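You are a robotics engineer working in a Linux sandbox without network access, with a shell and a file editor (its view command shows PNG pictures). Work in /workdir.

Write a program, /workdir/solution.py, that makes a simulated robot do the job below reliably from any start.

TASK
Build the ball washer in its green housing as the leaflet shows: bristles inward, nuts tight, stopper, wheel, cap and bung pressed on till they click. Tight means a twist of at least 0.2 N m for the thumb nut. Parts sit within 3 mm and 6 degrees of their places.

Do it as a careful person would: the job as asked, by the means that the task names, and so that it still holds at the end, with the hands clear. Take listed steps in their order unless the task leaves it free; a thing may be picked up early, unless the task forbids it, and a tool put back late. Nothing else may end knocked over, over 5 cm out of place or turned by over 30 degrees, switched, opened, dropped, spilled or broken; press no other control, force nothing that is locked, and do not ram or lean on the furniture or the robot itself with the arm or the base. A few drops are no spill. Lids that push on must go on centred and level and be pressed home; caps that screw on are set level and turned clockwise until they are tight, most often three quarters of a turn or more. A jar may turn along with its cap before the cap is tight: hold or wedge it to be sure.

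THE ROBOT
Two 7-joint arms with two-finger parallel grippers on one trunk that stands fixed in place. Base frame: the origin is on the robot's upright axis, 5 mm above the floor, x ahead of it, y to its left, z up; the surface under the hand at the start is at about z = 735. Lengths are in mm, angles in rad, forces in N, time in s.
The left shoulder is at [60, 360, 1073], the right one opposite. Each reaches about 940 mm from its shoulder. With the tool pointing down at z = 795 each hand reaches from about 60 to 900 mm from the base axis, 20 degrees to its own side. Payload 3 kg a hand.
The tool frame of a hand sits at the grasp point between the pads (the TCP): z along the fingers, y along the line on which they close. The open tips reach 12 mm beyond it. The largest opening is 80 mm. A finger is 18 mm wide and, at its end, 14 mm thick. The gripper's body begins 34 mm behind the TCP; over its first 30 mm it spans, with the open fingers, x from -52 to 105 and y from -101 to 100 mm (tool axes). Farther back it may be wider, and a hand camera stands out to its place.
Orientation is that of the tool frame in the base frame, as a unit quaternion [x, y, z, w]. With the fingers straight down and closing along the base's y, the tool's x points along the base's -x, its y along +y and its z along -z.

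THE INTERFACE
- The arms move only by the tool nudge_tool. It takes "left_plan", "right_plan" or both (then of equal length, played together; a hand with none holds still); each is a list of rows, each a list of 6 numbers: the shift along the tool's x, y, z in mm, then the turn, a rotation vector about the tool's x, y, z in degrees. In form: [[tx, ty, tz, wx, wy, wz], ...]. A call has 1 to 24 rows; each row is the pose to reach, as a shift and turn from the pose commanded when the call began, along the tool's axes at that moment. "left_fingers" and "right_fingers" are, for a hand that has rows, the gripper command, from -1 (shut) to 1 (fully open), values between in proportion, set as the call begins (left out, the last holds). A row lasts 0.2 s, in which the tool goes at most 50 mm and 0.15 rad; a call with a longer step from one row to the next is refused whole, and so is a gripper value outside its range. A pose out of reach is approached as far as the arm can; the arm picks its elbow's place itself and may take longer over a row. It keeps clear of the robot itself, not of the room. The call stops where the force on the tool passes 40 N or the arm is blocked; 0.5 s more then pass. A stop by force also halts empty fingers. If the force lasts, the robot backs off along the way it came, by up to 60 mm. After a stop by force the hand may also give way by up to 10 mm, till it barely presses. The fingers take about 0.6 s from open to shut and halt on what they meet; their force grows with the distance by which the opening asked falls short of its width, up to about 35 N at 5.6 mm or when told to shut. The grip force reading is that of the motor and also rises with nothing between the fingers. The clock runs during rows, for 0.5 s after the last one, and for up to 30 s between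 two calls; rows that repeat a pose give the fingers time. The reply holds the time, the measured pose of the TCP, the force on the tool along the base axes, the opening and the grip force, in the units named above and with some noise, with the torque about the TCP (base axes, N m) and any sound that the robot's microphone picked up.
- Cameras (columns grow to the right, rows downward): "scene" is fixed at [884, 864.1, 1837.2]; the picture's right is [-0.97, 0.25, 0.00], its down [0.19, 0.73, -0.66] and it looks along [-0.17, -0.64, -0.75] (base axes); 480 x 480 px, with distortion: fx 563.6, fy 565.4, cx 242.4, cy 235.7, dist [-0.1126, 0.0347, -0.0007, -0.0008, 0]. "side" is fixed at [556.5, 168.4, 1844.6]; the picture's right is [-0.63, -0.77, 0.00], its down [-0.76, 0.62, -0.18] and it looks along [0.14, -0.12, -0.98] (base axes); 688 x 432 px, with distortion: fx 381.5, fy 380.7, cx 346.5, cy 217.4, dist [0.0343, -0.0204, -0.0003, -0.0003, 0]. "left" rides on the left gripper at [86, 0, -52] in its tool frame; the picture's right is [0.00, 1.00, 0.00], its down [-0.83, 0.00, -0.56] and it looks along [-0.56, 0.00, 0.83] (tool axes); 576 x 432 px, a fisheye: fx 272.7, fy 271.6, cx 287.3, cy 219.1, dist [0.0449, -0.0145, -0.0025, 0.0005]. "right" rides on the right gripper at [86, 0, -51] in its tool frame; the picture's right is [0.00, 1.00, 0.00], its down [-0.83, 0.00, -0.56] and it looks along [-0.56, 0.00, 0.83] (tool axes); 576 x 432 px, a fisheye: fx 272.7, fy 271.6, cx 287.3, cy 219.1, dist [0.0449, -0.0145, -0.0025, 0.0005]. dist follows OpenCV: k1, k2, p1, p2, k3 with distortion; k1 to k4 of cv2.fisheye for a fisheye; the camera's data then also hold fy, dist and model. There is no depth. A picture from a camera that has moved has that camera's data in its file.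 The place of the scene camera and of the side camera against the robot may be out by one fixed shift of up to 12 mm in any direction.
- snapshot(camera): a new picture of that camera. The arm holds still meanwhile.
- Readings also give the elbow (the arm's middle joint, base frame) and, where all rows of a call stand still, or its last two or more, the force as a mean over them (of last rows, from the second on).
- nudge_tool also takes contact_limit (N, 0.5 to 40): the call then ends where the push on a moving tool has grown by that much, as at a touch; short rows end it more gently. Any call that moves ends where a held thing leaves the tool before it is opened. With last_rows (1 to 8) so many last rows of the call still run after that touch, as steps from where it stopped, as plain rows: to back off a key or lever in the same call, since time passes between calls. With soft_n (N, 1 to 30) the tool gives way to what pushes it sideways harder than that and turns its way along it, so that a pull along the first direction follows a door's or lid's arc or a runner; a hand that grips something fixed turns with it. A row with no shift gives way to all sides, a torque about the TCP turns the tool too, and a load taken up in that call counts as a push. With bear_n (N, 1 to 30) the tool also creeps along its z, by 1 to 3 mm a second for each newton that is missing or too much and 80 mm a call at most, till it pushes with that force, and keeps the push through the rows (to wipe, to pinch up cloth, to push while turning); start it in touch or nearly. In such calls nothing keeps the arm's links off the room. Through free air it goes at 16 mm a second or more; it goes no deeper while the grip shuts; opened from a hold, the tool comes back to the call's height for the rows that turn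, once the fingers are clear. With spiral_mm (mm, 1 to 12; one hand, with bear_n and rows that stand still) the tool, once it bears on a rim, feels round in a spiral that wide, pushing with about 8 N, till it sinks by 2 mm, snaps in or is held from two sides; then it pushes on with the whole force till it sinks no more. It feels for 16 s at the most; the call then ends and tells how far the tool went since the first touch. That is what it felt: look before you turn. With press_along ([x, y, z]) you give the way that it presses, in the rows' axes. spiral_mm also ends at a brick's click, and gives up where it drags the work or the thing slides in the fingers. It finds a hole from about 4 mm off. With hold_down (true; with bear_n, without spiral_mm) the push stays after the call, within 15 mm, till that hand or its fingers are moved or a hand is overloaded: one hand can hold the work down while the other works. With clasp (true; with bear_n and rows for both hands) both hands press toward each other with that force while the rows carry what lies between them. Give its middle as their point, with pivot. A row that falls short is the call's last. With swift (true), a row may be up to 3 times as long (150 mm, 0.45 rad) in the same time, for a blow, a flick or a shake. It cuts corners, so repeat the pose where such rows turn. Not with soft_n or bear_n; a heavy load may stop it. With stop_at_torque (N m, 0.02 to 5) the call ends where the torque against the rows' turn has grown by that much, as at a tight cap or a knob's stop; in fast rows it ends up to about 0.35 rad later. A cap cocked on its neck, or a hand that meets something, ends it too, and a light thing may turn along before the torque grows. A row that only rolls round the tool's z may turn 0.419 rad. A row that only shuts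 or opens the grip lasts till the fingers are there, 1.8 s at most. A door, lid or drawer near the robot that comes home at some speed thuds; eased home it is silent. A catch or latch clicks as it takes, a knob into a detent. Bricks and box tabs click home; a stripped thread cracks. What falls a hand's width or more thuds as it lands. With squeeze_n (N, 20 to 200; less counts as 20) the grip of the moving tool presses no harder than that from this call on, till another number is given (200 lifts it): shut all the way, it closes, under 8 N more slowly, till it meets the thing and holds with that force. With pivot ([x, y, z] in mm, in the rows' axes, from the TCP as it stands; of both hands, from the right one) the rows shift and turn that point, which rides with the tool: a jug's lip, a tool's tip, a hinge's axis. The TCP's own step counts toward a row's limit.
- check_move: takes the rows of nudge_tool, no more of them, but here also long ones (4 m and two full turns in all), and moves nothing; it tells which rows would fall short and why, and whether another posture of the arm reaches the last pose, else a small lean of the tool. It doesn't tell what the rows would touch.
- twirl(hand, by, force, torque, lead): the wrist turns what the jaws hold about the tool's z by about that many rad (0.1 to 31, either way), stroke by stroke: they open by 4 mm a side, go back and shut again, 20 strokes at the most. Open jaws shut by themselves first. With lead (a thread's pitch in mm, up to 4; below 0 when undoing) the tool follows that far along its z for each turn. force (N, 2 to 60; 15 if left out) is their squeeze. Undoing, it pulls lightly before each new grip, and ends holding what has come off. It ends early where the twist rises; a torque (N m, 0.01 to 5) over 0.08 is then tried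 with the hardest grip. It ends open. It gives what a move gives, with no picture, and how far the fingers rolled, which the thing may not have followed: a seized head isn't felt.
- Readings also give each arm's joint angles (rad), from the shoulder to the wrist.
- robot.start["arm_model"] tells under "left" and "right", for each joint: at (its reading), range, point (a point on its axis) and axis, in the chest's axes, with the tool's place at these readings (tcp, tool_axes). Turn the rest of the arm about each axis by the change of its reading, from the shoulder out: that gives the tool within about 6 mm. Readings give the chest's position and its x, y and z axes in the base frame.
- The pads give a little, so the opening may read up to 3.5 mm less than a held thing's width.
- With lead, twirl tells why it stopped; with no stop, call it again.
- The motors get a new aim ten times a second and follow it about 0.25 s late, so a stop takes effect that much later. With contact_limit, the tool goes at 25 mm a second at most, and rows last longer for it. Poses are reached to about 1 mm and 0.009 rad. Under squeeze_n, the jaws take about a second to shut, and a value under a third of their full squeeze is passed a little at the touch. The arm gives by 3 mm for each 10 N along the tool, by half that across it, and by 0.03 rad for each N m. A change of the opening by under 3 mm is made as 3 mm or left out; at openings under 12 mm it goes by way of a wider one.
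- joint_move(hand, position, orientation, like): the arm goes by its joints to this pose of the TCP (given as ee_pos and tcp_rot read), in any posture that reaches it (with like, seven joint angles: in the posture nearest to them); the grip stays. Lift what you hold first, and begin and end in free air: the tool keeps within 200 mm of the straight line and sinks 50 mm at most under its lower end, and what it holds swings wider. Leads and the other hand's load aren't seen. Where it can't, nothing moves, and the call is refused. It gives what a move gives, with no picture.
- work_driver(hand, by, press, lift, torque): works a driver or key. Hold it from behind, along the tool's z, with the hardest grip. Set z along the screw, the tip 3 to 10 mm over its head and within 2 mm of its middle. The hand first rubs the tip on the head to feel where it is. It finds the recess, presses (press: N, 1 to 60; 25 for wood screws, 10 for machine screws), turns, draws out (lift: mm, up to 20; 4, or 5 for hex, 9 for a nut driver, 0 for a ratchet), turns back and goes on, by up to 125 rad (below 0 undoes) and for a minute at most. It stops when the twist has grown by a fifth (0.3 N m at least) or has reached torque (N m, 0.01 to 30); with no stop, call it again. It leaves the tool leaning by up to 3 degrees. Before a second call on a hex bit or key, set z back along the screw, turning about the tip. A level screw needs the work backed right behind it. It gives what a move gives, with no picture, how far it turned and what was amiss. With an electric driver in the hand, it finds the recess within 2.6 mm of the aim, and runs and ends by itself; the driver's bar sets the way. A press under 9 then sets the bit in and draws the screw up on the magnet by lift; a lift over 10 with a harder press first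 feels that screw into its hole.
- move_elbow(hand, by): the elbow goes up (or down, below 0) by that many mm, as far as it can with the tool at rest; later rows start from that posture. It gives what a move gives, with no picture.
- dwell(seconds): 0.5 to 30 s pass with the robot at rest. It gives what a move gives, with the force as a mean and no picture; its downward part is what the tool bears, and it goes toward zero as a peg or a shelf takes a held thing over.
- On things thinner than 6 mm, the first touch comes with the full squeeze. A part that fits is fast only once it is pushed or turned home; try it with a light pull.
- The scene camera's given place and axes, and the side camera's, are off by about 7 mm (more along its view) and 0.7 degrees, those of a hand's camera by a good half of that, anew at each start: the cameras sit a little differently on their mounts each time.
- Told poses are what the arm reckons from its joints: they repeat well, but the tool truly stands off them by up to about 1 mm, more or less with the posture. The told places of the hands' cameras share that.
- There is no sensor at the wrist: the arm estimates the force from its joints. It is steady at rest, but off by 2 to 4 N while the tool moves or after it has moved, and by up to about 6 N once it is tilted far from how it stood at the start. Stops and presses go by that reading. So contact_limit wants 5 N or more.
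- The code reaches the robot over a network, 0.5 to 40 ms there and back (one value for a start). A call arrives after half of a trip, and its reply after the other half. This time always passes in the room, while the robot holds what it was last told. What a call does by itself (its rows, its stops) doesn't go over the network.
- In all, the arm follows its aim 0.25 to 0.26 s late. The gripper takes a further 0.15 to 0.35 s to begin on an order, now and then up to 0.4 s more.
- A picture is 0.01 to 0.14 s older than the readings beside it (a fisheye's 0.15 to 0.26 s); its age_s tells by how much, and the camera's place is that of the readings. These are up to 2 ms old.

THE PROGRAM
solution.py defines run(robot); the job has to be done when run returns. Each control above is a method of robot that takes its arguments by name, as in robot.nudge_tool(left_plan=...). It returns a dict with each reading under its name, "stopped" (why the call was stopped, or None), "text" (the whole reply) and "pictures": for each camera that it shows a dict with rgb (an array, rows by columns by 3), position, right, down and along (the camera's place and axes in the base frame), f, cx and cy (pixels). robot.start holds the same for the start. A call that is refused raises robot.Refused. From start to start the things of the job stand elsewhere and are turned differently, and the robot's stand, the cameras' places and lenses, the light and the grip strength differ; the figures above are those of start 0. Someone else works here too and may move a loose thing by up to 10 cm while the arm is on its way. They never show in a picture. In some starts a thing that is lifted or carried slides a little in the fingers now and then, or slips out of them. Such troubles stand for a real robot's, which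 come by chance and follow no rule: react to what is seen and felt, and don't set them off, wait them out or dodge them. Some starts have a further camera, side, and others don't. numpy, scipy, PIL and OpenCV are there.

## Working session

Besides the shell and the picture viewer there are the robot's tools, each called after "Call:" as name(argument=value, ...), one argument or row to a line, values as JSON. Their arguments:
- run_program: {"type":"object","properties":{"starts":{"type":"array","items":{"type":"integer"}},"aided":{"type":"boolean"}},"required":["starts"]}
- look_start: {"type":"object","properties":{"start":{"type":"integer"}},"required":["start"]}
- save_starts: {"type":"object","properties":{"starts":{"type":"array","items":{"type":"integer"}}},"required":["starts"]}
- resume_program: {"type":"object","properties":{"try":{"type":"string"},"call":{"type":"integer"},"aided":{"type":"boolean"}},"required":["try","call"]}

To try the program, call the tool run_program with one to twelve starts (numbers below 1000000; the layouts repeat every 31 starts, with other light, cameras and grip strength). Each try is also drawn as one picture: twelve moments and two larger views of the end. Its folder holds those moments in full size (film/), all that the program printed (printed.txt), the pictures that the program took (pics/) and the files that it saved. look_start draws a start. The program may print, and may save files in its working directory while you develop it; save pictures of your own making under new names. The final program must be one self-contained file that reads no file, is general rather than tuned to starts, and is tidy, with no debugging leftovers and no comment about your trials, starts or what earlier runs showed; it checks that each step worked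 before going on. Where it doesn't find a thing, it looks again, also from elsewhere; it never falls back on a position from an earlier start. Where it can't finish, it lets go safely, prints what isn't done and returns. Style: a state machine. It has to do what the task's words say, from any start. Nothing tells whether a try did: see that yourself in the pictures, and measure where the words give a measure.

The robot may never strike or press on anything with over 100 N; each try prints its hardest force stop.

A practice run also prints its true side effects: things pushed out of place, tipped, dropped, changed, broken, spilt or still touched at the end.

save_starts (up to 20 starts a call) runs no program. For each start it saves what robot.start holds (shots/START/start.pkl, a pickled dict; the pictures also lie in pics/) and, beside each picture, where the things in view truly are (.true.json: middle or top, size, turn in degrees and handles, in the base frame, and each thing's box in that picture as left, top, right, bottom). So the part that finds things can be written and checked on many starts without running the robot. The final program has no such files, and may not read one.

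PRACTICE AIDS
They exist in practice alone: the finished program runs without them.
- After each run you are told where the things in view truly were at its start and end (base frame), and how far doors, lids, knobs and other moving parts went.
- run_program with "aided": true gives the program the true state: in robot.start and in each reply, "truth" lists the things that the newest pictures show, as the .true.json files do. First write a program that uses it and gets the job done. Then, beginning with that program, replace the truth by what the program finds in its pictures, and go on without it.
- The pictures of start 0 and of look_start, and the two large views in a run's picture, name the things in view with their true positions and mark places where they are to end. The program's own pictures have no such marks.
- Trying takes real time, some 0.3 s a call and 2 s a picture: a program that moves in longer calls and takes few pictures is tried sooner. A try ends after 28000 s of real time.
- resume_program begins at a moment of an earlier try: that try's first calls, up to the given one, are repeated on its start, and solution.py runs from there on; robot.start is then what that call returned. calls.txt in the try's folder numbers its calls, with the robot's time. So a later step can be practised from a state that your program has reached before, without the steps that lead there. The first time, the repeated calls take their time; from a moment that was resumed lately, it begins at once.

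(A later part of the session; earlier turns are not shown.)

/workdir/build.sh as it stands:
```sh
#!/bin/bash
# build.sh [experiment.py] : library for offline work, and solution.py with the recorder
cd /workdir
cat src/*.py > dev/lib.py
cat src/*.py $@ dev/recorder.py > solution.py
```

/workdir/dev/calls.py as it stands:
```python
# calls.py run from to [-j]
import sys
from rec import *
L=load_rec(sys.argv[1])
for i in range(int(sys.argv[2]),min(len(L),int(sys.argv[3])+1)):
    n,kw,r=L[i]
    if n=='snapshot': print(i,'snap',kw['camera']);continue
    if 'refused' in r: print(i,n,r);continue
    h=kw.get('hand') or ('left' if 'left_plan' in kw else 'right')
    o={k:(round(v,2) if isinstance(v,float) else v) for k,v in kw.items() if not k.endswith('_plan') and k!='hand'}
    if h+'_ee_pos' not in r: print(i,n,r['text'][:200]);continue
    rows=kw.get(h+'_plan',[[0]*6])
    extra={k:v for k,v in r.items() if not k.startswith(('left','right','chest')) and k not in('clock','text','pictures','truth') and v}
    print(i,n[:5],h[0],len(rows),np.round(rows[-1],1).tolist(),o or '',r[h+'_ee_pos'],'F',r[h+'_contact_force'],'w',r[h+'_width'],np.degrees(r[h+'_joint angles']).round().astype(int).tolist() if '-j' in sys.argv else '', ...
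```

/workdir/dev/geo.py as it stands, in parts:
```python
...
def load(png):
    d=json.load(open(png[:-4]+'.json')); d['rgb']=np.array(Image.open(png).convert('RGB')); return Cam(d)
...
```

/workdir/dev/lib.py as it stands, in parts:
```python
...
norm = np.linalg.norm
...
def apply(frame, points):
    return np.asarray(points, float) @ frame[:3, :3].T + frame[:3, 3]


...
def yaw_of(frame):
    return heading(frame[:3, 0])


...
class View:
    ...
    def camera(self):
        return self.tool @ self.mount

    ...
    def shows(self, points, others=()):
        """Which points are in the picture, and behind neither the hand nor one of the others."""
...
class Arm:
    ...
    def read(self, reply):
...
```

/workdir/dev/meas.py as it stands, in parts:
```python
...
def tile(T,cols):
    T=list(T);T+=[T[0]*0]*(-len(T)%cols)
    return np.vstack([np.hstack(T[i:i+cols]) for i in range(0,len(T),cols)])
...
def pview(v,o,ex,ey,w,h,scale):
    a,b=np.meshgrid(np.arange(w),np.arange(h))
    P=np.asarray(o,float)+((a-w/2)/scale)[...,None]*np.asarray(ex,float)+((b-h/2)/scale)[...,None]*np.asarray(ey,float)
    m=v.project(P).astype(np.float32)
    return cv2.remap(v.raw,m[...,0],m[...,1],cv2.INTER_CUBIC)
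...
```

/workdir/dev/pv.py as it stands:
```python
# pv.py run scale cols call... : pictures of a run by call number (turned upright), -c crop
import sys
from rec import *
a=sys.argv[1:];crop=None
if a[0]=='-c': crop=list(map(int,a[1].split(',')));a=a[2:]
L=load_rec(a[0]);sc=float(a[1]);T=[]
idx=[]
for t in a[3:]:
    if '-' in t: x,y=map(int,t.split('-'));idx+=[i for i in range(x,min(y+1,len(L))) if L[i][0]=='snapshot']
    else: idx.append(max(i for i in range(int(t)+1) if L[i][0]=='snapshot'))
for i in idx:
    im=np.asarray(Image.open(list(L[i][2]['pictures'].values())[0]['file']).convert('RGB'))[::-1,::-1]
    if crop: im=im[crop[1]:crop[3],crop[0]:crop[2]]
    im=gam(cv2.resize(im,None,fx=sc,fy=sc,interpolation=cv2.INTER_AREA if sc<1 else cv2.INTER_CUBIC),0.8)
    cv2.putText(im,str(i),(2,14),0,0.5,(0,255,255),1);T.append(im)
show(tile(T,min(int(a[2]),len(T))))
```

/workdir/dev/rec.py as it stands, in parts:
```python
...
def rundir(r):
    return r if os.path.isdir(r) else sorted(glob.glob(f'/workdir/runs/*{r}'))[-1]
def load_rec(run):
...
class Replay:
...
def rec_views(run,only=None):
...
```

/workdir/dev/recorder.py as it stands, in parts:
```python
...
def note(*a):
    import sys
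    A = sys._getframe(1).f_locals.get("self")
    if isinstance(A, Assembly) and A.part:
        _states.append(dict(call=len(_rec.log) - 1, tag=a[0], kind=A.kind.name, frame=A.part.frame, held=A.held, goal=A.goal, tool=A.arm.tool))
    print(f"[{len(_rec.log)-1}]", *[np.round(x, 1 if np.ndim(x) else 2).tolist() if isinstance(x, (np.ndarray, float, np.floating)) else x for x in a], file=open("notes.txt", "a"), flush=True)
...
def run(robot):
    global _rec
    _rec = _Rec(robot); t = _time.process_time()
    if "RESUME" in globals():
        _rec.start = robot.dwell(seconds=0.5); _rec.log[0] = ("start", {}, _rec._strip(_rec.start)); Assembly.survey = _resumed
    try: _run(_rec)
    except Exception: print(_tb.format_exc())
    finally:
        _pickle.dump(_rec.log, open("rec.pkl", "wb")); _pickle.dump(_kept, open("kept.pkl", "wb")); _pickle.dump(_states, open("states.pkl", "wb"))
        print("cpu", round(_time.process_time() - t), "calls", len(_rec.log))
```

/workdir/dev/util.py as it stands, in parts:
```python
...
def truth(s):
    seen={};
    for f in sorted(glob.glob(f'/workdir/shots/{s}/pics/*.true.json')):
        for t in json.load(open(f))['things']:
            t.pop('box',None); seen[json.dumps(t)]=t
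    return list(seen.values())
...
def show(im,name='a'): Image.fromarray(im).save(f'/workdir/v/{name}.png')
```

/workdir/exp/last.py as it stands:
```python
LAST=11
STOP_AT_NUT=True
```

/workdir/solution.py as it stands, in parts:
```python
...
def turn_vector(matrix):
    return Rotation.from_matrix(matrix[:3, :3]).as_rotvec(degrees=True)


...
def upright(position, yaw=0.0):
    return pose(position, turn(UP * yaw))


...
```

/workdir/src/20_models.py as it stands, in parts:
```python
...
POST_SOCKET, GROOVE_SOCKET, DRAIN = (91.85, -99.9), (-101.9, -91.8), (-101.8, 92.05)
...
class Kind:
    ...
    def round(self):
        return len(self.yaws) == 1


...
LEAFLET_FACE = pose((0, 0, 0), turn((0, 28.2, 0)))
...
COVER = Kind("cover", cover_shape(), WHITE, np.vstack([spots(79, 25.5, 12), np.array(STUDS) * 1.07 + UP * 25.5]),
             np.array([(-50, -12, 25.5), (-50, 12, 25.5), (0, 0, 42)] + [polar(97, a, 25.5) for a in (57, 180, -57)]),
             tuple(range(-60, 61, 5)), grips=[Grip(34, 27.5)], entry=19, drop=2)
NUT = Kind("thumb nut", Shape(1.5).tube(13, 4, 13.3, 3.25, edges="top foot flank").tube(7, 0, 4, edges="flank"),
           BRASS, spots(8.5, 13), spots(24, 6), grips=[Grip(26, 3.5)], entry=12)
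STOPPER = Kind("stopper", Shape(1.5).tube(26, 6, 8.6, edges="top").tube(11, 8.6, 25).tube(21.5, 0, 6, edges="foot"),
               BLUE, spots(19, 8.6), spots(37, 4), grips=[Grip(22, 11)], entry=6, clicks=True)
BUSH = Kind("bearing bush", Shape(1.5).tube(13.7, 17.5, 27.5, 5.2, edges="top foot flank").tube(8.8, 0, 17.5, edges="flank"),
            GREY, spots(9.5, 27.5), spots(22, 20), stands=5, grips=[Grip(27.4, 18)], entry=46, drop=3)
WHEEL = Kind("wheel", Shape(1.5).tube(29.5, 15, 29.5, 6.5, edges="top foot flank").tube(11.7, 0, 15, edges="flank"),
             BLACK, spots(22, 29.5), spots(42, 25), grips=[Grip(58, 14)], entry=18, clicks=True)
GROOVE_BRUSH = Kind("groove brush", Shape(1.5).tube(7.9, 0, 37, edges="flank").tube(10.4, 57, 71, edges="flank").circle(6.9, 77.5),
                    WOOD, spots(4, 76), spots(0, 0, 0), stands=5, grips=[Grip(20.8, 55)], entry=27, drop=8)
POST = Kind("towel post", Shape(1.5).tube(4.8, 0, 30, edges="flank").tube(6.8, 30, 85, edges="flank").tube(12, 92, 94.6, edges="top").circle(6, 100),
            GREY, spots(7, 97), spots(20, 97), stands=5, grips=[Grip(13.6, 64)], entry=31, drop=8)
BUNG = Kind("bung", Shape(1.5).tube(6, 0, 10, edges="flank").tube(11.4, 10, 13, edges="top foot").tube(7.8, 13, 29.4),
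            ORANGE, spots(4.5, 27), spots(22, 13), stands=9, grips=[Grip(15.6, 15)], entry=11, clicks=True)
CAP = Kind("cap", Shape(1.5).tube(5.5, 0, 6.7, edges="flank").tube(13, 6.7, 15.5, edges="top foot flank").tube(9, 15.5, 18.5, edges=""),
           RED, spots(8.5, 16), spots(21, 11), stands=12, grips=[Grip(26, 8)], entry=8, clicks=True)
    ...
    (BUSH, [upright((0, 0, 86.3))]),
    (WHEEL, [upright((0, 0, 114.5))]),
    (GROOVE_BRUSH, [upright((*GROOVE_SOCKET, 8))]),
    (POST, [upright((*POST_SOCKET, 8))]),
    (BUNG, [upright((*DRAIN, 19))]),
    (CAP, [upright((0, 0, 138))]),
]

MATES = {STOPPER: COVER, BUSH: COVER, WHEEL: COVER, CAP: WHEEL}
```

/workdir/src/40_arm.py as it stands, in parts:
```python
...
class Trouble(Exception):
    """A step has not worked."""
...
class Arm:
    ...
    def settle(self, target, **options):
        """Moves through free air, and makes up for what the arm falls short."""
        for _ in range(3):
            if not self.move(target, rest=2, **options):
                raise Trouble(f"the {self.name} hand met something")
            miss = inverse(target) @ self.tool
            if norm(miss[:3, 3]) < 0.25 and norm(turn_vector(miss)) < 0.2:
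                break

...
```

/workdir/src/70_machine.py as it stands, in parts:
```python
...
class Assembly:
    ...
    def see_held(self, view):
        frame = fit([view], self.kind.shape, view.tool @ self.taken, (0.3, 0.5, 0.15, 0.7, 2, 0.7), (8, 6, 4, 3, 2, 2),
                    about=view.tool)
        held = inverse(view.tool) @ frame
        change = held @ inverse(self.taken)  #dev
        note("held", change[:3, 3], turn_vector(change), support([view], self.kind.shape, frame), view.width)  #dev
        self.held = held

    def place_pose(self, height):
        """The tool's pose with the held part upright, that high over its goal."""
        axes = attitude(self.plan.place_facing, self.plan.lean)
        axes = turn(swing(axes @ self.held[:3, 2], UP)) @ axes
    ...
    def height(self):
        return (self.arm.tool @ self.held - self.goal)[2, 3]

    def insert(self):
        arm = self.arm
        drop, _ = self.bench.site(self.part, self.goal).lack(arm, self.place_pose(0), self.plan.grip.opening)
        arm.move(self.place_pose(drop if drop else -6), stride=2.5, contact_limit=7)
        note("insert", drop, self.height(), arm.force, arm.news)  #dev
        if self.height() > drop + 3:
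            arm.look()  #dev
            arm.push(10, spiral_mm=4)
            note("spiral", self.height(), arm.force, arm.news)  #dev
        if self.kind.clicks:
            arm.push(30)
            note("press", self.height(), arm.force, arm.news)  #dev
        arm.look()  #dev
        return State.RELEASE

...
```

```bash
cd /workdir/dev && cat rec.py util.py && sed -i "s#sorted(glob.glob(f'/workdir/runs/\*{r}'))\[-1\]#(sorted(glob.glob(f'/workdir/runs/*{r}')) or sorted(glob.glob(f'/workdir/runs/{r}*')))[-1]#" rec.py && python calls.py 024 905 925 && python pv.py 024 1 2 910 914
```

```text
from meas import *
import glob,os
from PIL import Image
def rundir(r):
    return r if os.path.isdir(r) else sorted(glob.glob(f'/workdir/runs/*{r}'))[-1]
def load_rec(run):
    run=rundir(run)
    L=pickle.load(open(run+'/rec.pkl','rb'))
    F=sorted((f for f in glob.glob(run+'/pics/*.png')),key=lambda f:int(os.path.basename(f).split('_')[0]))
    n=sum(len(l[2].get('pictures',{})) for l in L[1:])
    rest=F[len(F)-n:] if n<=len([f for f in F if '/000_' not in f]) else [f for f in F if '/000_' not in f]
    for k,p in L[0][2]['pictures'].items(): p['file']=f'{run}/pics/000_{k}.png'
    for l in L[1:]:
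        for k,p in l[2].get('pictures',{}).items():
            if rest: p['file']=rest.pop(0); assert p['file'].endswith(k+'.png')
    return L
def with_rgb(rep):
    rep=dict(rep);rep['pictures']={k:dict(p,rgb=np.asarray(Image.open(p['file']).convert('RGB'))) for k,p in rep.get('pictures',{}).items()};return rep
class End(BaseException): pass
class Replay:
    class Refused(Exception): pass
    def __init__(s,run,stop=10**9): s.log=load_rec(run);s.i=0;s.start=with_rgb(s.log[0][2]);s.stop=stop
    def __getattr__(s,name):
        def call(**kw):
            if s.i+1>=min(len(s.log),s.stop+1): raise End('end')
            s.i+=1;n,k,rep=s.log[s.i]
            if n!=name: raise End(f'diverged at {s.i}: {name} vs {n}')
            if 'refused' in rep: raise s.Refused(rep['refused'])
            return with_rgb(rep)
        return call
def rec_views(run,only=None):
    R=Replay(run);arms={n:Arm(R,n) for n in [R.log[1][1]['camera'],R.log[2][1]['camera']]};V=[]
    for i,(n,kw,rep) in enumerate(R.log):
        if n=='snapshot' and kw['camera'] in arms:
            if only is not None and i not in only: continue
            R.i=i-1;a=arms[kw['camera']];v=a.look();v.hand=a.name;v.call=i;v.raw=with_rgb(rep)['pictures'][a.name]['rgb'];V.append(v)
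        else:
            for a in arms.values():
                if a.name+'_ee_pos' in rep: a.read(rep)
    return V
import json,glob,pickle,numpy as np
from geo import *
def truth(s):
    seen={};
    for f in sorted(glob.glob(f'/workdir/shots/{s}/pics/*.true.json')):
        for t in json.load(open(f))['things']:
            t.pop('box',None); seen[json.dumps(t)]=t
    return list(seen.values())
def cams(s): return {k:load(f'/workdir/shots/{s}/pics/000_{k}.png') for k in('side','scene','left','right')}
def tablez(s): return [t for t in truth(s) if t['name']=='thumb nut'][0]['foot_top_z'][0]
def grid(im,scale,step=10,lab=20,flipx=1,flipy=1,x0=0,y0=0):
    im=im.copy();h,w=im.shape[:2];o=im.copy()
    for ax,n,fl,c0 in ((0,w,flipx,x0),(1,h,flipy,y0)):
        half=n/2/scale
        for v in np.arange(np.ceil((c0-half)/step)*step,c0+half,step):
            q=int(round(n/2+fl*(v-c0)*scale))
            big=abs(v/lab-round(v/lab))<1e-6
            cv2.line(o,(q,0) if ax==0 else (0,q),(q,h) if ax==0 else (w,q),(0,255,255) if big else (160,160,255),1)
            if big:
                for t in (im,o): cv2.putText(t,f'{v:g}',(q+2,12) if ax==0 else (2,q-2),0,0.42,(255,255,0),1)
    return cv2.addWeighted(im,0.7,o,0.3,0)
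def gam(im,g=0.6): return (255*(im/255.)**g).astype(np.uint8)
def show(im,name='a'): Image.fromarray(im).save(f'/workdir/v/{name}.png')
905 nudge l 11 [-191.2, -209.0, -0.8, 5.0, -14.6, 37.3] {'left_fingers': 1.0} [621.2, 260.3, 1039.8] F [2.2, -1.6, -0.2] w 79.6   
906 nudge l 9 [44.6, 0.4, 164.3, 0.0, 0.0, -0.0]  [621.1, 261.1, 869.7] F [2.1, 0.1, -0.5] w 79.6   
907 nudge l 3 [-0.1, -0.1, 0.2, 0.0, 0.0, 0.1]  [621.0, 261.3, 869.6] F [2.1, 0.1, -0.4] w 79.6   
908 nudge l 3 [-0.3, -0.2, 0.1, 0.0, 0.0, 0.1]  [621.0, 261.3, 869.6] F [2.1, 0.1, -0.4] w 79.6   
909 nudge l 3 [-0.3, -0.2, 0.1, 0.0, 0.0, 0.1]  [621.3, 260.1, 869.5] F [0.9, 0.3, -0.4] w 79.6   
910 snap left
911 nudge l 6 [11.9, -0.2, 58.9, -0.0, -0.1, 0.1]  [623.7, 258.1, 809.8] F [2.4, 0.0, -1.0] w 79.6   
912 nudge l 3 [-0.5, -0.1, 0.4, -0.2, -0.1, -0.4]  [624.6, 258.3, 809.1] F [1.9, 0.2, -2.0] w 79.6   
913 nudge l 3 [-0.1, -0.8, -0.5, 0.3, 0.1, 0.0]  [623.9, 257.1, 810.0] F [0.3, -0.3, -2.2] w 79.6   
914 snap left
915 nudge l 1 [0.0, 0.0, 0.0, -0.0, -0.0, -0.0] {'left_fingers': -0.31} [623.9, 257.1, 810.0] F [0.3, -0.2, -2.2] w 27.2   
916 nudge l 3 [-2.3, 1.5, 9.3, -0.1, -0.2, 0.1]  [628.4, 255.1, 801.6] F [-0.6, 0.7, -0.7] w 27.2   
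917 nudge l 3 [0.2, 0.3, -0.0, -0.1, -0.2, 0.1]  [628.2, 255.2, 801.6] F [-0.5, 1.5, -1.3] w 27.2   
918 nudge l 3 [-0.1, 0.3, 0.0, 0.1, 0.5, 0.1]  [628.9, 255.6, 801.6] F [0.5, -0.6, -1.5] w 27.2   
919 nudge l 7 [5.0, -0.4, 17.8, -0.2, -0.1, -0.4] {'contact_limit': 8} [628.9, 255.4, 788.8] F [1.2, 1.9, -1.0] w 27.2   {'stopped': "stopped in row 6 (left hand): the force on the tool changed by as much as was asked; the commanded pose now lies on the row's line, as far along as the tool got", 'stopped in row 6 (left hand)': "the force on the tool changed by as much as was asked; the commanded pose now lies on the row's line, as far along as the tool got"}
```

View /workdir/v/a.png

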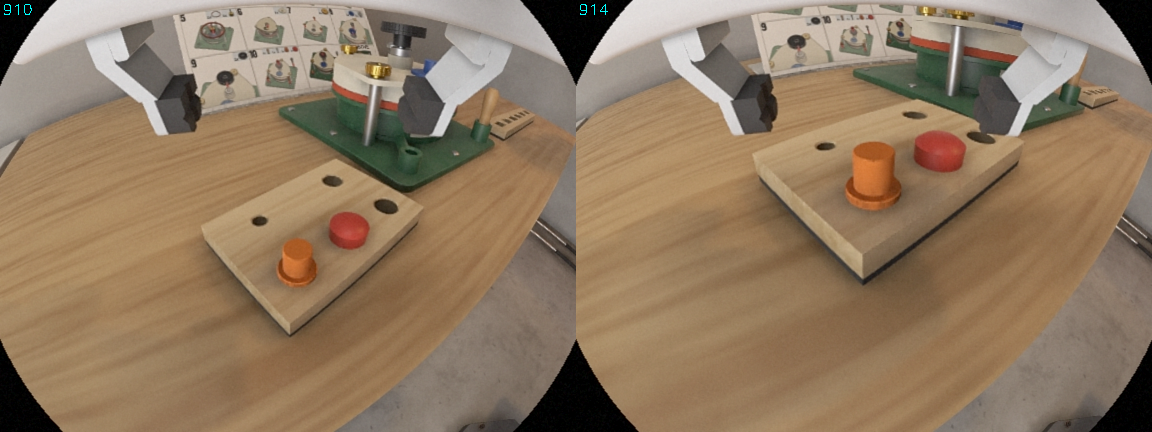

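```bash
cd /workdir/dev && cat t_plan.py t_find.py meas.py | head -150; python - <<'P'
from util import *
import collections
for s in (0,7,16):
    print(s,collections.Counter(t['name'] for t in truth(s)))
print(truth(0)[:3])
P
```

```text
from rec import *
import time
W=pickle.load(open('worlds.pkl','rb'));PA=pickle.load(open('parts_all.pkl','rb'))
K={k.name:k for k,_ in STEPS}
for run,w in W.items():
    R=Replay(run);arms=[Arm(R,n) for n in('left','right')];H=w['H'];z=H[2,3];t=time.time()
    P=dict(w['parts']);tray=upright(P['cap'][:3,3]-UP*5,heading((P['bung']-P['cap'])[:3,3])-90)
    parts=[[K[n],f] for n,f in w['parts'] if n not in('bearing bush','towel post','soft brush')]+[[{'bush':BUSH,'post':POST,'groove':GROOVE_BRUSH,'white':SOFT_BRUSH}[k],f] for k,f in PA[run] if k in('bush','post','groove','white')]
    B=[f for k,f in parts if k in(SOFT_BRUSH,STIFF_BRUSH)];c=np.mean([f[:3,3] for f in B],0);d=np.linalg.svd([f[:3,3]-c for f in B])[2][0];rack=upright(c-UP*5,heading(d*np.sign(d[1]))-90)
    for p in parts:
        if p[0] in(SOFT_BRUSH,STIFF_BRUSH): p[1]=rack@upright((0,(round(apply(inverse(rack),p[1][:3,3])[1]/47+.5)-.5)*47,5))
    fix=[(HOUSING,H),(TRAY,tray),(RACK,rack),(LEAFLET.shape,w['L'])];out=run[-7:]
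    for k,seats in STEPS:
        todo=[p for p in parts if p[0] is k]
        for s in seats:
            best=None
            for p in todo:
                o=fix+[(q[0].shape,q[1]) for q in parts if q is not p]
                a=ratings(arms,k,p[1],Site(o,[(k.shape,p[1])],z));b=ratings(arms,k,H@s,Site(o,[(k.shape,H@s)],z),k.drop)
                pl=best_plan(k,a,b)
                if best is None or pl.cost<best[0].cost: best=pl,p,a,b
            pl,p,a,b=best;todo=[q for q in todo if q is not p];p[1]=H@s
            ok=lambda t:{n:sorted({l for (ar,g,l),(f,c) in t.items() if ar.name==n and np.isfinite(c).any()}) for n in('left','right')}
            out+=f" {k.name[:3]}:{pl.arm.name[0]}{pl.lean}/{wrap(pl.pick_facing):.0f}/{wrap(pl.place_facing):.0f}({pl.cost:.0f})" if pl.arm else f"\n   FAIL {k.name} {s[:2,3].round()} {ok(a)} {ok(b)}\n"
    print(out,round(time.time()-t))
from rec import *
import time
C=pickle.load(open('cal_all2.pkl','rb'));W={}
KS=[(FLOOR_BRUSH,1),(STIFF_BRUSH,3),(SOFT_BRUSH,3),(RING,1),(ROTOR,1),(COVER,1),(NUT,3),(STOPPER,1),(BUSH,1),(WHEEL,1),(POST,1),(BUNG,1),(CAP,1)]
T=[]
for run in sorted({r for r,h in C}):
    V=rec_views(run);t=time.time();out=run[-7:]
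    for h,idx in(('right',(2,3,4)),('left',(12,13,14))):
        U=[V[i] for i in idx]
        g,sc=colour_guesses(V[:1],BODY,np.array([760,0,735.]),320,1)[0]
        g,sc=colour_guesses(U[-1:],BODY,g[:3,3],50,1)[0]
        m,H=calibrate(U,g)
        out+=f" {sc:.2f} {(g-C[run,h][0])[:2,3].round()} {(H-C[run,h][0])[:3,3].round(1)} {(m-C[run,h][1])[:3,3].round(1)} {support(U,HOUSING,H):.2f}"
        for v in V:
            if v.hand==h: v.mount=m
    print(out,round(time.time()-t,1))
    U=[V[i] for i in(1,4,7,8,9,10,11,14,17,18,19)];out='   ';W[run]=dict(H=H,parts=[])
    hold=[(Shape().tube(900,0,18),H)]
    for k,n in KS:
        F=find(U,k,H[:3,3]+UP*k.stands,580,hold if k.stands else(),n);W[run]['parts']+=[(k.name,f) for f in F]
        out+=f" {k.name[:5]}{'' if len(F)==n else '!!'} {find.last[n-1][0]:.2f}/{find.last[n][0] if len(find.last)>n else 0:.2f}"
    L,sc=colour_guesses([V[i] for i in(2,4,8,14,18)],LEAFLET,apply(H,(260,0,0)),220,1)[0];W[run]['L']=L
    print(out,round(sc,2),(inverse(H)@L)[:2,3].round(),round(yaw_of(L)),round(time.time()-t,1))
    K={k.name:k for k,n in KS}
    B=[(K[n].shape,f) for n,f in W[run]['parts']]+[(Shape(9).prism(rectangle(0,1,-215,215),0,300,edges='foot flank'),L@LEAFLET_FACE)]
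    P=dict(W[run]['parts']);B.append((TRAY,upright(P['cap'][:3,3]-UP*5,heading((P['bung']-P['cap'])[:3,3])-90)))
    if len(T)<4: T+=[overlay(V[i],B,1.3) for i in(8,17)]
pickle.dump(W,open('worlds.pkl','wb'));show(tile(T,2))
from lib import *
from util import show,gam,grid
import pickle
NOM=pose((86,0,-52),np.array([[0,1,0],[-np.cos(np.radians(34.2)),0,-np.sin(np.radians(34.2))],[-np.sin(np.radians(34.2)),0,np.cos(np.radians(34.2))]]).T)
def load_views(run):
    L=pickle.load(open(run+'/log.pkl','rb'));V=[]
    told={}
    for h in('left','right'):
        ms=[]
        for l in L:
            if l['hand']==h:
                c=camera_pose(l['pic']);R=c[:3,:3]@NOM[:3,:3].T
                ms.append(R.T@(c[:3,3]-l['read'][h+'_ee_pos']))
        if ms: told[h]=pose(np.mean(ms,0),NOM[:3,:3])
    for l in L:
        h=l['hand'];v=View(l['pic'],camera_pose(l['pic'])@inverse(told[h]),told[h],l['read'][h+'_width']);v.hand=h;v.tag=l['tag'];v.raw=np.asarray(l['pic']['rgb']);V.append(v)
    return V
def overlay(v,bodies,sc=2,crop=None,others=(),own=False,g=0.7):
    im=gam(cv2.resize(v.raw,None,fx=sc,fy=sc,interpolation=cv2.INTER_CUBIC),g)
    allp=[]
    for s,f in bodies:
        m=Match(v,s,f,others,2)
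        px=m.found-m.normals*m.offsets[:,None]; allp.append(px)
        for p,a in zip(px,m.agreeing()):
            cv2.circle(im,tuple((((p+0.5)*sc-0.5)*16).astype(int)),16,(0,255,255) if a else (255,0,255),-1,cv2.LINE_AA,4)
    if crop:
        P=np.vstack(allp); c=((P.min(0)+P.max(0))/2*sc).astype(int) if len(P) else np.array([crop,crop])
        im=cv2.copyMakeBorder(im,crop,crop,crop,crop,cv2.BORDER_CONSTANT)[c[1]+crop//2:c[1]+crop//2+crop,c[0]+crop//2:c[0]+crop//2+crop]
    return im
def tile(T,cols):
    T=list(T);T+=[T[0]*0]*(-len(T)%cols)
    return np.vstack([np.hstack(T[i:i+cols]) for i in range(0,len(T),cols)])
def shape_fit(make,par,frame,views,free,reaches,pose_spread,mounts=None,jitter=0.0,others=(),ps=5):
    """fit pose + named shape parameters (+ mounts, + per view offsets)"""
    par=dict(par);hands=sorted({v.hand for v in views}) if mounts is not None else []
    nv=len(views) if jitter else 0
    x=np.zeros(6+len(free)+6*len(hands)+6*nv)
    spread=np.r_[pose_spread,[ps]*len(free),[6,6,6,.8,.8,.8]*len(hands),[jitter]*0,([jitter]*3+[jitter/8]*3)*nv]
    tools=[v.tool for v in views];m0=[v.mount for v in views];piv=frame[:3,3].copy()
    cache={}
    def unpack(x):
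        key=tuple(x[6:6+len(free)])
        p=dict(par)
        for k,d in zip(free,key): p[k]+=d
        if key not in cache: cache[key]=make(**p)
        o=6+len(free)
        for i,v in enumerate(views):
            if hands: j=o+6*hands.index(v.hand); v.mount=moved(m0[i],x[j:j+6],m0[i][:3,3])
            if nv: j=o+6*len(hands)+6*i; v.tool=moved(tools[i],x[j:j+6],tools[i][:3,3])
        return cache[key],moved(frame,x[:6],piv),p
    for reach in reaches:
        s,f,p=unpack(x);M=[];S=[]
        for v in views: M.append(Match(v,s,f,others,reach));S.append(v.seen)
        n0=len(s.edges);base=s
        def err(x):
            s,f,_=unpack(x);E=[]
            if len(s.edges)!=n0: s=base
            for m,seen in zip(M,S):
                c=m.view.camera
                m.points=s.outline((inverse(f)@c)[:3,3])[0][seen]
                E.append(m.errors(inverse(c)@f))
            return np.concatenate(E)
        x=robust_step(err,np.concatenate([m.weights for m in M]),x,spread,max(0.7,reach/3))
    s,f,p=unpack(x)
    print('support',[round(float(m.agreeing().mean()),2) for m in M],'med',np.round(np.median(np.abs(err(x))),2))
    print('pose',f[:3,3].round(2),round(yaw_of(f),2),round(tilt_of(f),2),{k:round(float(p[k]),2) for k in free})
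    o=6+len(free)
    for i,h in enumerate(hands):
        print(h,x[o+6*i:o+6*i+6].round(2)); mounts[h]=[v.mount for v in views if v.hand==h][0]
    if nv and hands: print(x[o+6*len(hands):].reshape(-1,6).round(2))
    return s,f,p
def views005():
    V=load_views('/workdir/runs/005_start2');x=pickle.load(open('/workdir/dev/sift005.pkl','rb'))
    for i,v in enumerate(V):
        o=0 if v.hand=='left' else 6
        v.tool=moved(v.tool,x[12+6*i:18+6*i],v.tool[:3,3]);v.mount=moved(v.mount,x[o:o+6],v.mount[:3,3])
    return V
def pview(v,o,ex,ey,w,h,scale):
    a,b=np.meshgrid(np.arange(w),np.arange(h))
    P=np.asarray(o,float)+((a-w/2)/scale)[...,None]*np.asarray(ex,float)+((b-h/2)/scale)[...,None]*np.asarray(ey,float)
    m=v.project(P).astype(np.float32)
    return cv2.remap(v.raw,m[...,0],m[...,1],cv2.INTER_CUBIC)
def tri(obs):
    from scipy.optimize import least_squares
    v=obs[0][0];r=least_squares(lambda P:np.concatenate([v.project(P)-uv for v,uv in obs]),apply(v.camera,(0,0,180)))
    return r.x,np.abs(r.fun).max()
0 Counter({'stiff brush': 3, 'soft brush': 3, 'thumb nut': 3, 'floor brush': 1, 'rotor brush': 1, 'seal ring': 1, 'washer cover': 1, 'bearing bush': 1, 'towel post': 1, 'groove brush': 1})
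7 Counter({'stiff brush': 3, 'soft brush': 3, 'thumb nut': 3, 'floor brush': 1, 'rotor brush': 1, 'seal ring': 1, 'washer cover': 1, 'bearing bush': 1, 'towel post': 1, 'groove brush': 1})
16 Counter({'stiff brush': 3, 'soft brush': 3, 'thumb nut': 3, 'floor brush': 1, 'rotor brush': 1, 'seal ring': 1, 'washer cover': 1, 'bearing bush': 1, 'towel post': 1, 'groove brush': 1})
[{'name': 'floor brush', 'centre': [687.0, 342.0, 749.0], 'size': [106.0, 106.0, 28.0], 'yaw': -103.0, 'tilt': 0, 'foot_top_z': [735.0, 763.0]}, {'name': 'stiff brush', 'centre': [672.0, -232.0, 772.0], 'size': [30.0, 14.0, 64.0], 'yaw': -98.0, 'tilt': 0, 'foot_top_z': [740.0, 804.0]}, {'name': 'soft brush', 'centre': [659.0, -325.0, 772.0], 'size': [30.0, 14.0, 64.0], 'yaw': -98.0, 'tilt': 0, 'foot_top_z': [740.0, 804.0]}]
```

```bash
cd /workdir/dev && cat > t_leaf.py <<'P'
from rec import *
W=pickle.load(open('worlds.pkl','rb'));C=pickle.load(open('cal_all2.pkl','rb'));T=[]
for run,w in W.items():
    V=rec_views(run);F=w['L']@LEAFLET_FACE
    for v in V: v.mount=C[run,v.hand][1]
    c=apply(F,(0,0,235));P=apply(F,[(0,y,z) for y in(-110,0,110) for z in(190,280)])
    v=max(V,key=lambda v:v.shows(P).sum()-norm(v.camera[:3,3]-c)/300)
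    T.append(pview(v,c,-F[:3,1],-F[:3,2],560,230,2))
show(tile(T,2))
P
python t_leaf.py
```

```text
Traceback (most recent call last):
  File "/workdir/dev/t_leaf.py", line 4, in <module>
    V=rec_views(run);F=w['L']@LEAFLET_FACE
  File "/workdir/dev/rec.py", line 32, in rec_views
    R=Replay(run);arms={n:Arm(R,n) for n in [R.log[1][1]['camera'],R.log[2][1]['camera']]};V=[]
                                             ~~~~~~~~~~~^^^^^^^^^^
KeyError: 'camera'
```

View /workdir/v/a.png

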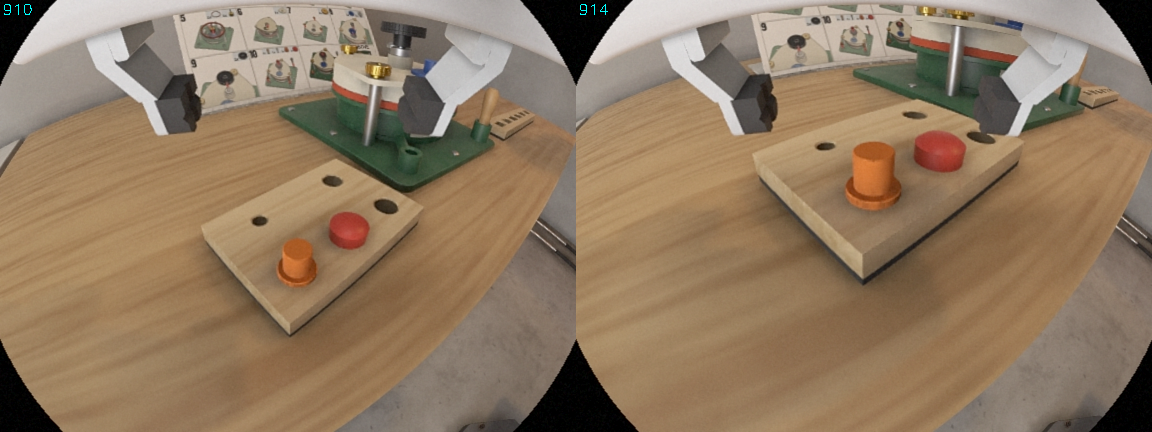

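```bash
cd /workdir/dev && python - <<'P'
s=open('rec.py').read()
s=s.replace("""    R=Replay(run);arms={n:Arm(R,n) for n in [R.log[1][1]['camera'],R.log[2][1]['camera']]};V=[]
""","""    R=Replay(run);arms={};V=[]
    for n in('right','left'):
        R.i=[i for i,l in enumerate(R.log) if l[0]=='snapshot' and l[1]['camera']==n][0]-1;arms[n]=Arm(R,n)
""")
open('rec.py','w').write(s)
P
python t_leaf.py && echo ok
```

```text
ok
```

View /workdir/v/a.png

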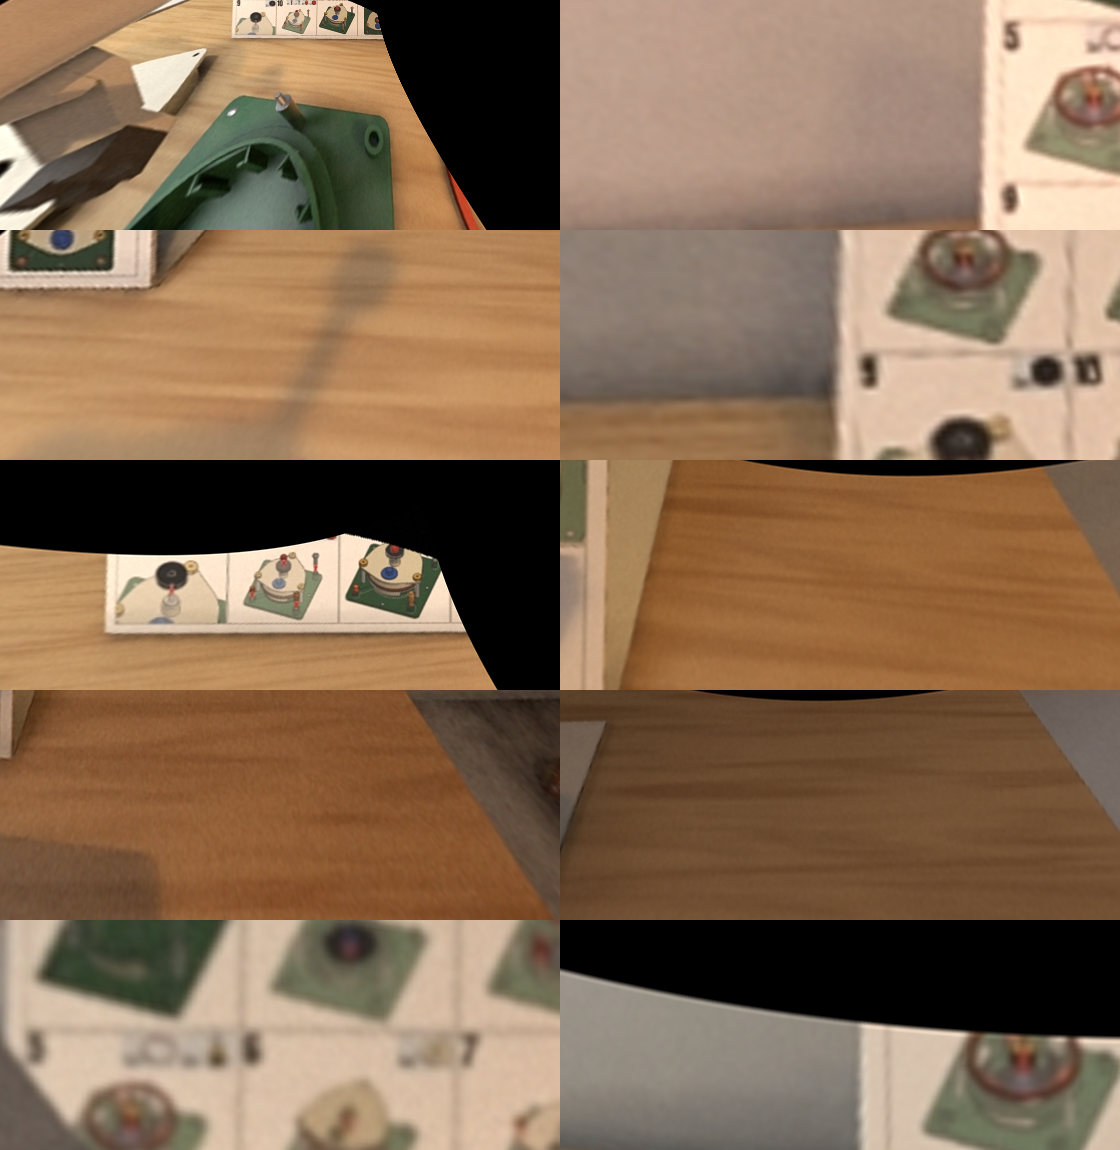

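```bash
cd /workdir/dev && python - <<'P'
s=open('rec.py').read()
s=s.replace("""        R.i=[i for i,l in enumerate(R.log) if l[0]=='snapshot' and l[1]['camera']==n][0]-1;arms[n]=Arm(R,n)
""","""        i=[i for i,l in enumerate(R.log) if l[0]=='snapshot' and l[1]['camera']==n][0];R.i=i-1
        st=R.start;R.start=[l[2] for l in R.log[:i] if n+'_ee_pos' in l[2]][-1];arms[n]=Arm(R,n);R.start=st
""")
open('rec.py','w').write(s)
P
sed -i 's/560,230,2))/400,170,1.7))/; s/tile(T,2)/tile(T,3)/' t_leaf.py; python t_leaf.py && echo ok
```

```text
ok
```

View /workdir/v/a.png

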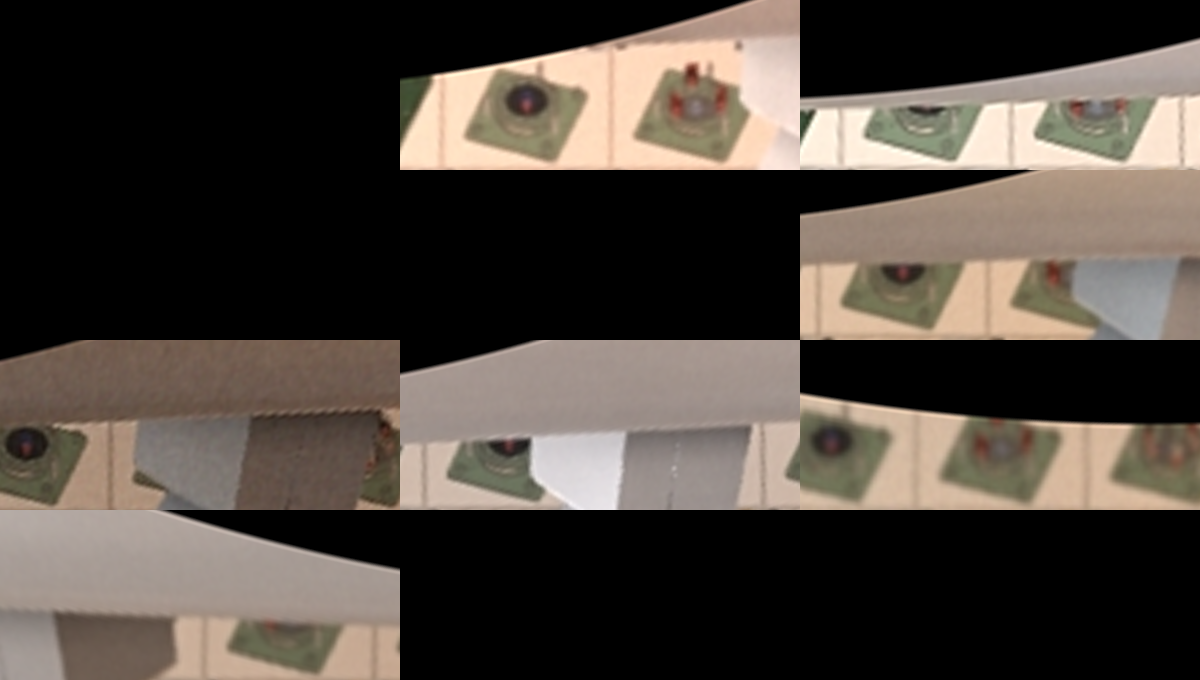

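```bash
cd /workdir && ./build.sh exp/last.py && cd dev && python - <<'P'
from rec import *
W=pickle.load(open('worlds.pkl','rb'));PA=pickle.load(open('parts_all.pkl','rb'))
for run,w in W.items():
    H=w['H'];P=dict(w['parts'])
    print(run[-7:],H[:3,3].round(),round(yaw_of(H)),'sock',apply(H,(*POST_SOCKET,0))[:2].round(),[(k,f[:2,3].round().tolist()) for k,f in PA[run] if k in('post','groove','bush')])
P
python t_plan.py 2>&1 | cut -c1-700
```

```text
_start0 [771. -42. 736.] -6 sock [ 853. -150.] [('bush', [631.0, 120.0]), ('post', [663.0, 210.0]), ('groove', [678.0, 136.0])]
start30 [792. -25. 737.] -6 sock [ 873. -134.] [('bush', [651.0, 180.0]), ('post', [708.0, 257.0]), ('groove', [702.0, 182.0])]
start12 [ 751. -107.  748.] -11 sock [ 822. -223.] [('bush', [607.0, 123.0]), ('post', [681.0, 183.0]), ('groove', [656.0, 112.0])]
start16 [803.  56. 731.] -14 sock [868. -63.] [('bush', [695.0, 255.0]), ('post', [759.0, 326.0]), ('groove', [745.0, 252.0])]
start18 [738.  90. 747.] 4 sock [837.  -4.] [('bush', [544.0, 265.0]), ('post', [584.0, 351.0]), ('groove', [593.0, 275.0])]
start21 [764. -43. 739.] -8 sock [ 842. -155.] [('bush', [634.0, 144.0]), ('post', [694.0, 218.0]), ('groove', [684.0, 144.0])]
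start23 [762. -95. 738.] -12 sock [ 832. -211.] [('bush', [632.0, 125.0]), ('post', [704.0, 188.0]), ('groove', [682.0, 116.0])]
_start4 [ 777. -148.  739.] -15 sock [ 841. -268.] [('bush', [654.0, 65.0]), ('post', [709.0, 143.0]), ('groove', [704.0, 69.0])]
_start7 [737. 178. 741.] 11 sock [846.  97.] [('bush', [523.0, 311.0]), ('post', [553.0, 402.0]), ('groove', [570.0, 329.0])]
_start8 [747. 170. 743.] 8 sock [853.  85.] [('bush', [584.0, 315.0]), ('post', [609.0, 408.0]), ('groove', [630.0, 336.0])]
Traceback (most recent call last):
  File "/workdir/dev/t_plan.py", line 6, in <module>
    R=Replay(run);arms=[Arm(R,n) for n in('left','right')];H=w['H'];z=H[2,3];t=time.time()
                        ~~~^^^^^
  File "/workdir/dev/lib.py", line 748, in __init__
    camera = camera_pose(robot.snapshot(camera=name)["pictures"][name])
                         ~~~~~~~~~~~~~~^^^^^^^^^^^^^
  File "/workdir/dev/rec.py", line 27, in call
    if n!=name: raise End(f'diverged at {s.i}: {name} vs {n}')
                ^^^^^^^^^^^^^^^^^^^^^^^^^^^^^^^^^^^^^^^^^^^^^^
rec.End: diverged at 1: snapshot vs nudge_tool
```

```bash
cd /workdir/dev && cat > t_leaf2.py <<'P'
from rec import *
W=pickle.load(open('worlds.pkl','rb'));C=pickle.load(open('cal_all2.pkl','rb'));best={}
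for run,w in W.items():
    V=rec_views(run);F=w['L']@LEAFLET_FACE
    for v in V: v.mount=C[run,v.hand][1]
    for z in(55,150):
        c=apply(F,(0,0,z));P=apply(F,[(0,y,zz) for y in(-150,-75,0,75,150) for zz in(z-40,z+45)])
        for v in V:
            s=v.shows(P).sum()-norm(v.camera[:3,3]-c)/100
            if s>best.get(z,(-9,))[0]: best[z]=(s,pview(v,c,-F[:3,1],-F[:3,2],1300,320,3))
show(np.vstack([best[150][1],best[55][1]]))
P
python t_leaf2.py; ls ../v ../pics | head -40
```

```text
../pics:

../v:
a.png
all_scene.png
all_side.png
b.png
leaf14.png
leaf19.png
leaf21.png
top0.png
top1.png
top2.png
```

View /workdir/v/a.png

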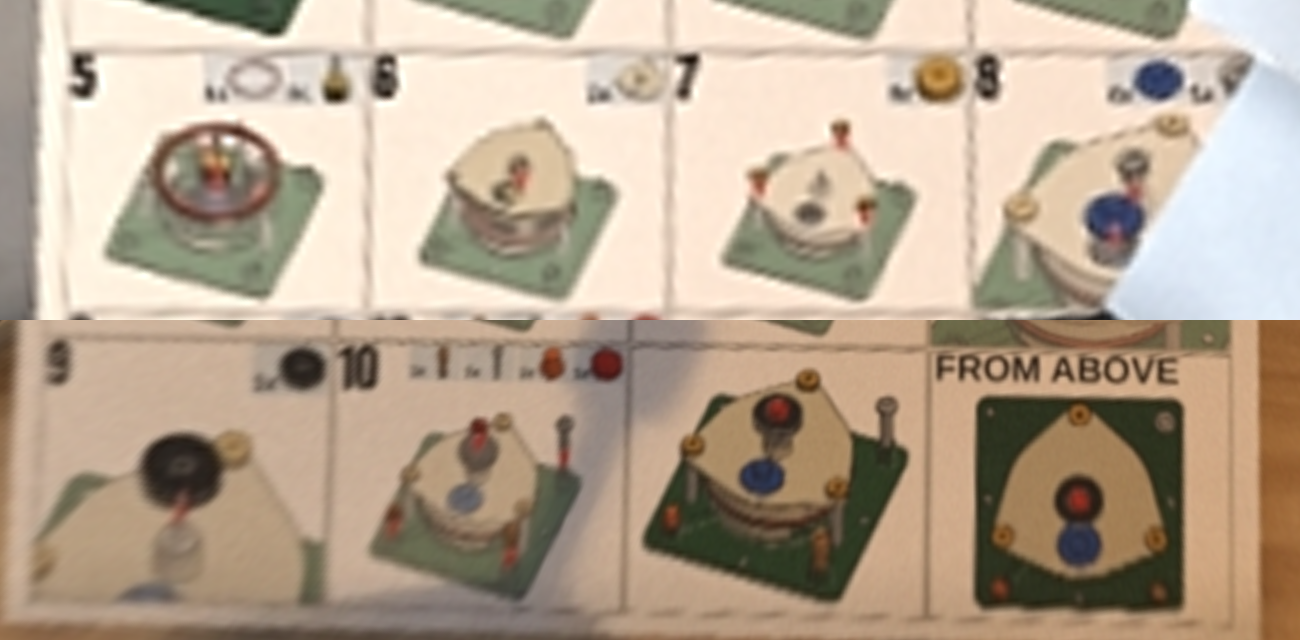

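```bash
cd /workdir && python - <<'P'
import re
def sub(f,a,b):
    s=open(f).read();assert a in s,a;open(f,'w').write(s.replace(a,b))
m='src/20_models.py'
sub(m,"upright((0, 0, 114.5))","upright((0, 0, 115.3))")
sub(m,"(*GROOVE_SOCKET, 8)","(*GROOVE_SOCKET, 10)");sub(m,"(*POST_SOCKET, 8)","(*POST_SOCKET, 10)")
sub(m,"""    (BUNG, [upright((*DRAIN, 19))]),
    (CAP, [upright((0, 0, 138))]),
]

MATES = {STOPPER: COVER, BUSH: COVER, WHEEL: COVER, CAP: WHEEL}
""","""    (CAP, [upright((0, 0, 138.5))]),
    (BUNG, [upright((*DRAIN, 19))]),
]
""")
sub(m,"entry=27, drop=8","entry=25, drop=8");sub(m,"entry=31, drop=8","entry=29, drop=8")
c='src/70_machine.py'
sub(c,"if self.height() > drop + 3:","if self.height() > drop + 3 + 5 * (self.kind is NUT):")
sub(c,"""        self.held = held

""","""        self.held = held
        if view.width < self.plan.grip.width - 5:
            raise Trouble("lost it")

""")
sub('src/40_arm.py',"< 0.25 and norm(turn_vector(miss)) < 0.2","< 0.45 and norm(turn_vector(miss)) < 0.3")
sub('dev/recorder.py',"""    except Exception: print(_tb.format_exc())
""","""    except Exception:
        print(_tb.format_exc()[-400:]); note("crash", _tb.format_exc()[-600:])
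        _rec.dwell(seconds=2)
        for c in ("left", "right", "scene"): _rec.snapshot(camera=c)
""")
P
echo "LAST=99" > exp/last.py; ./build.sh exp/last.py; python -c "import ast;ast.parse(open('/workdir/solution.py').read())"
```

```text
(no output)
```

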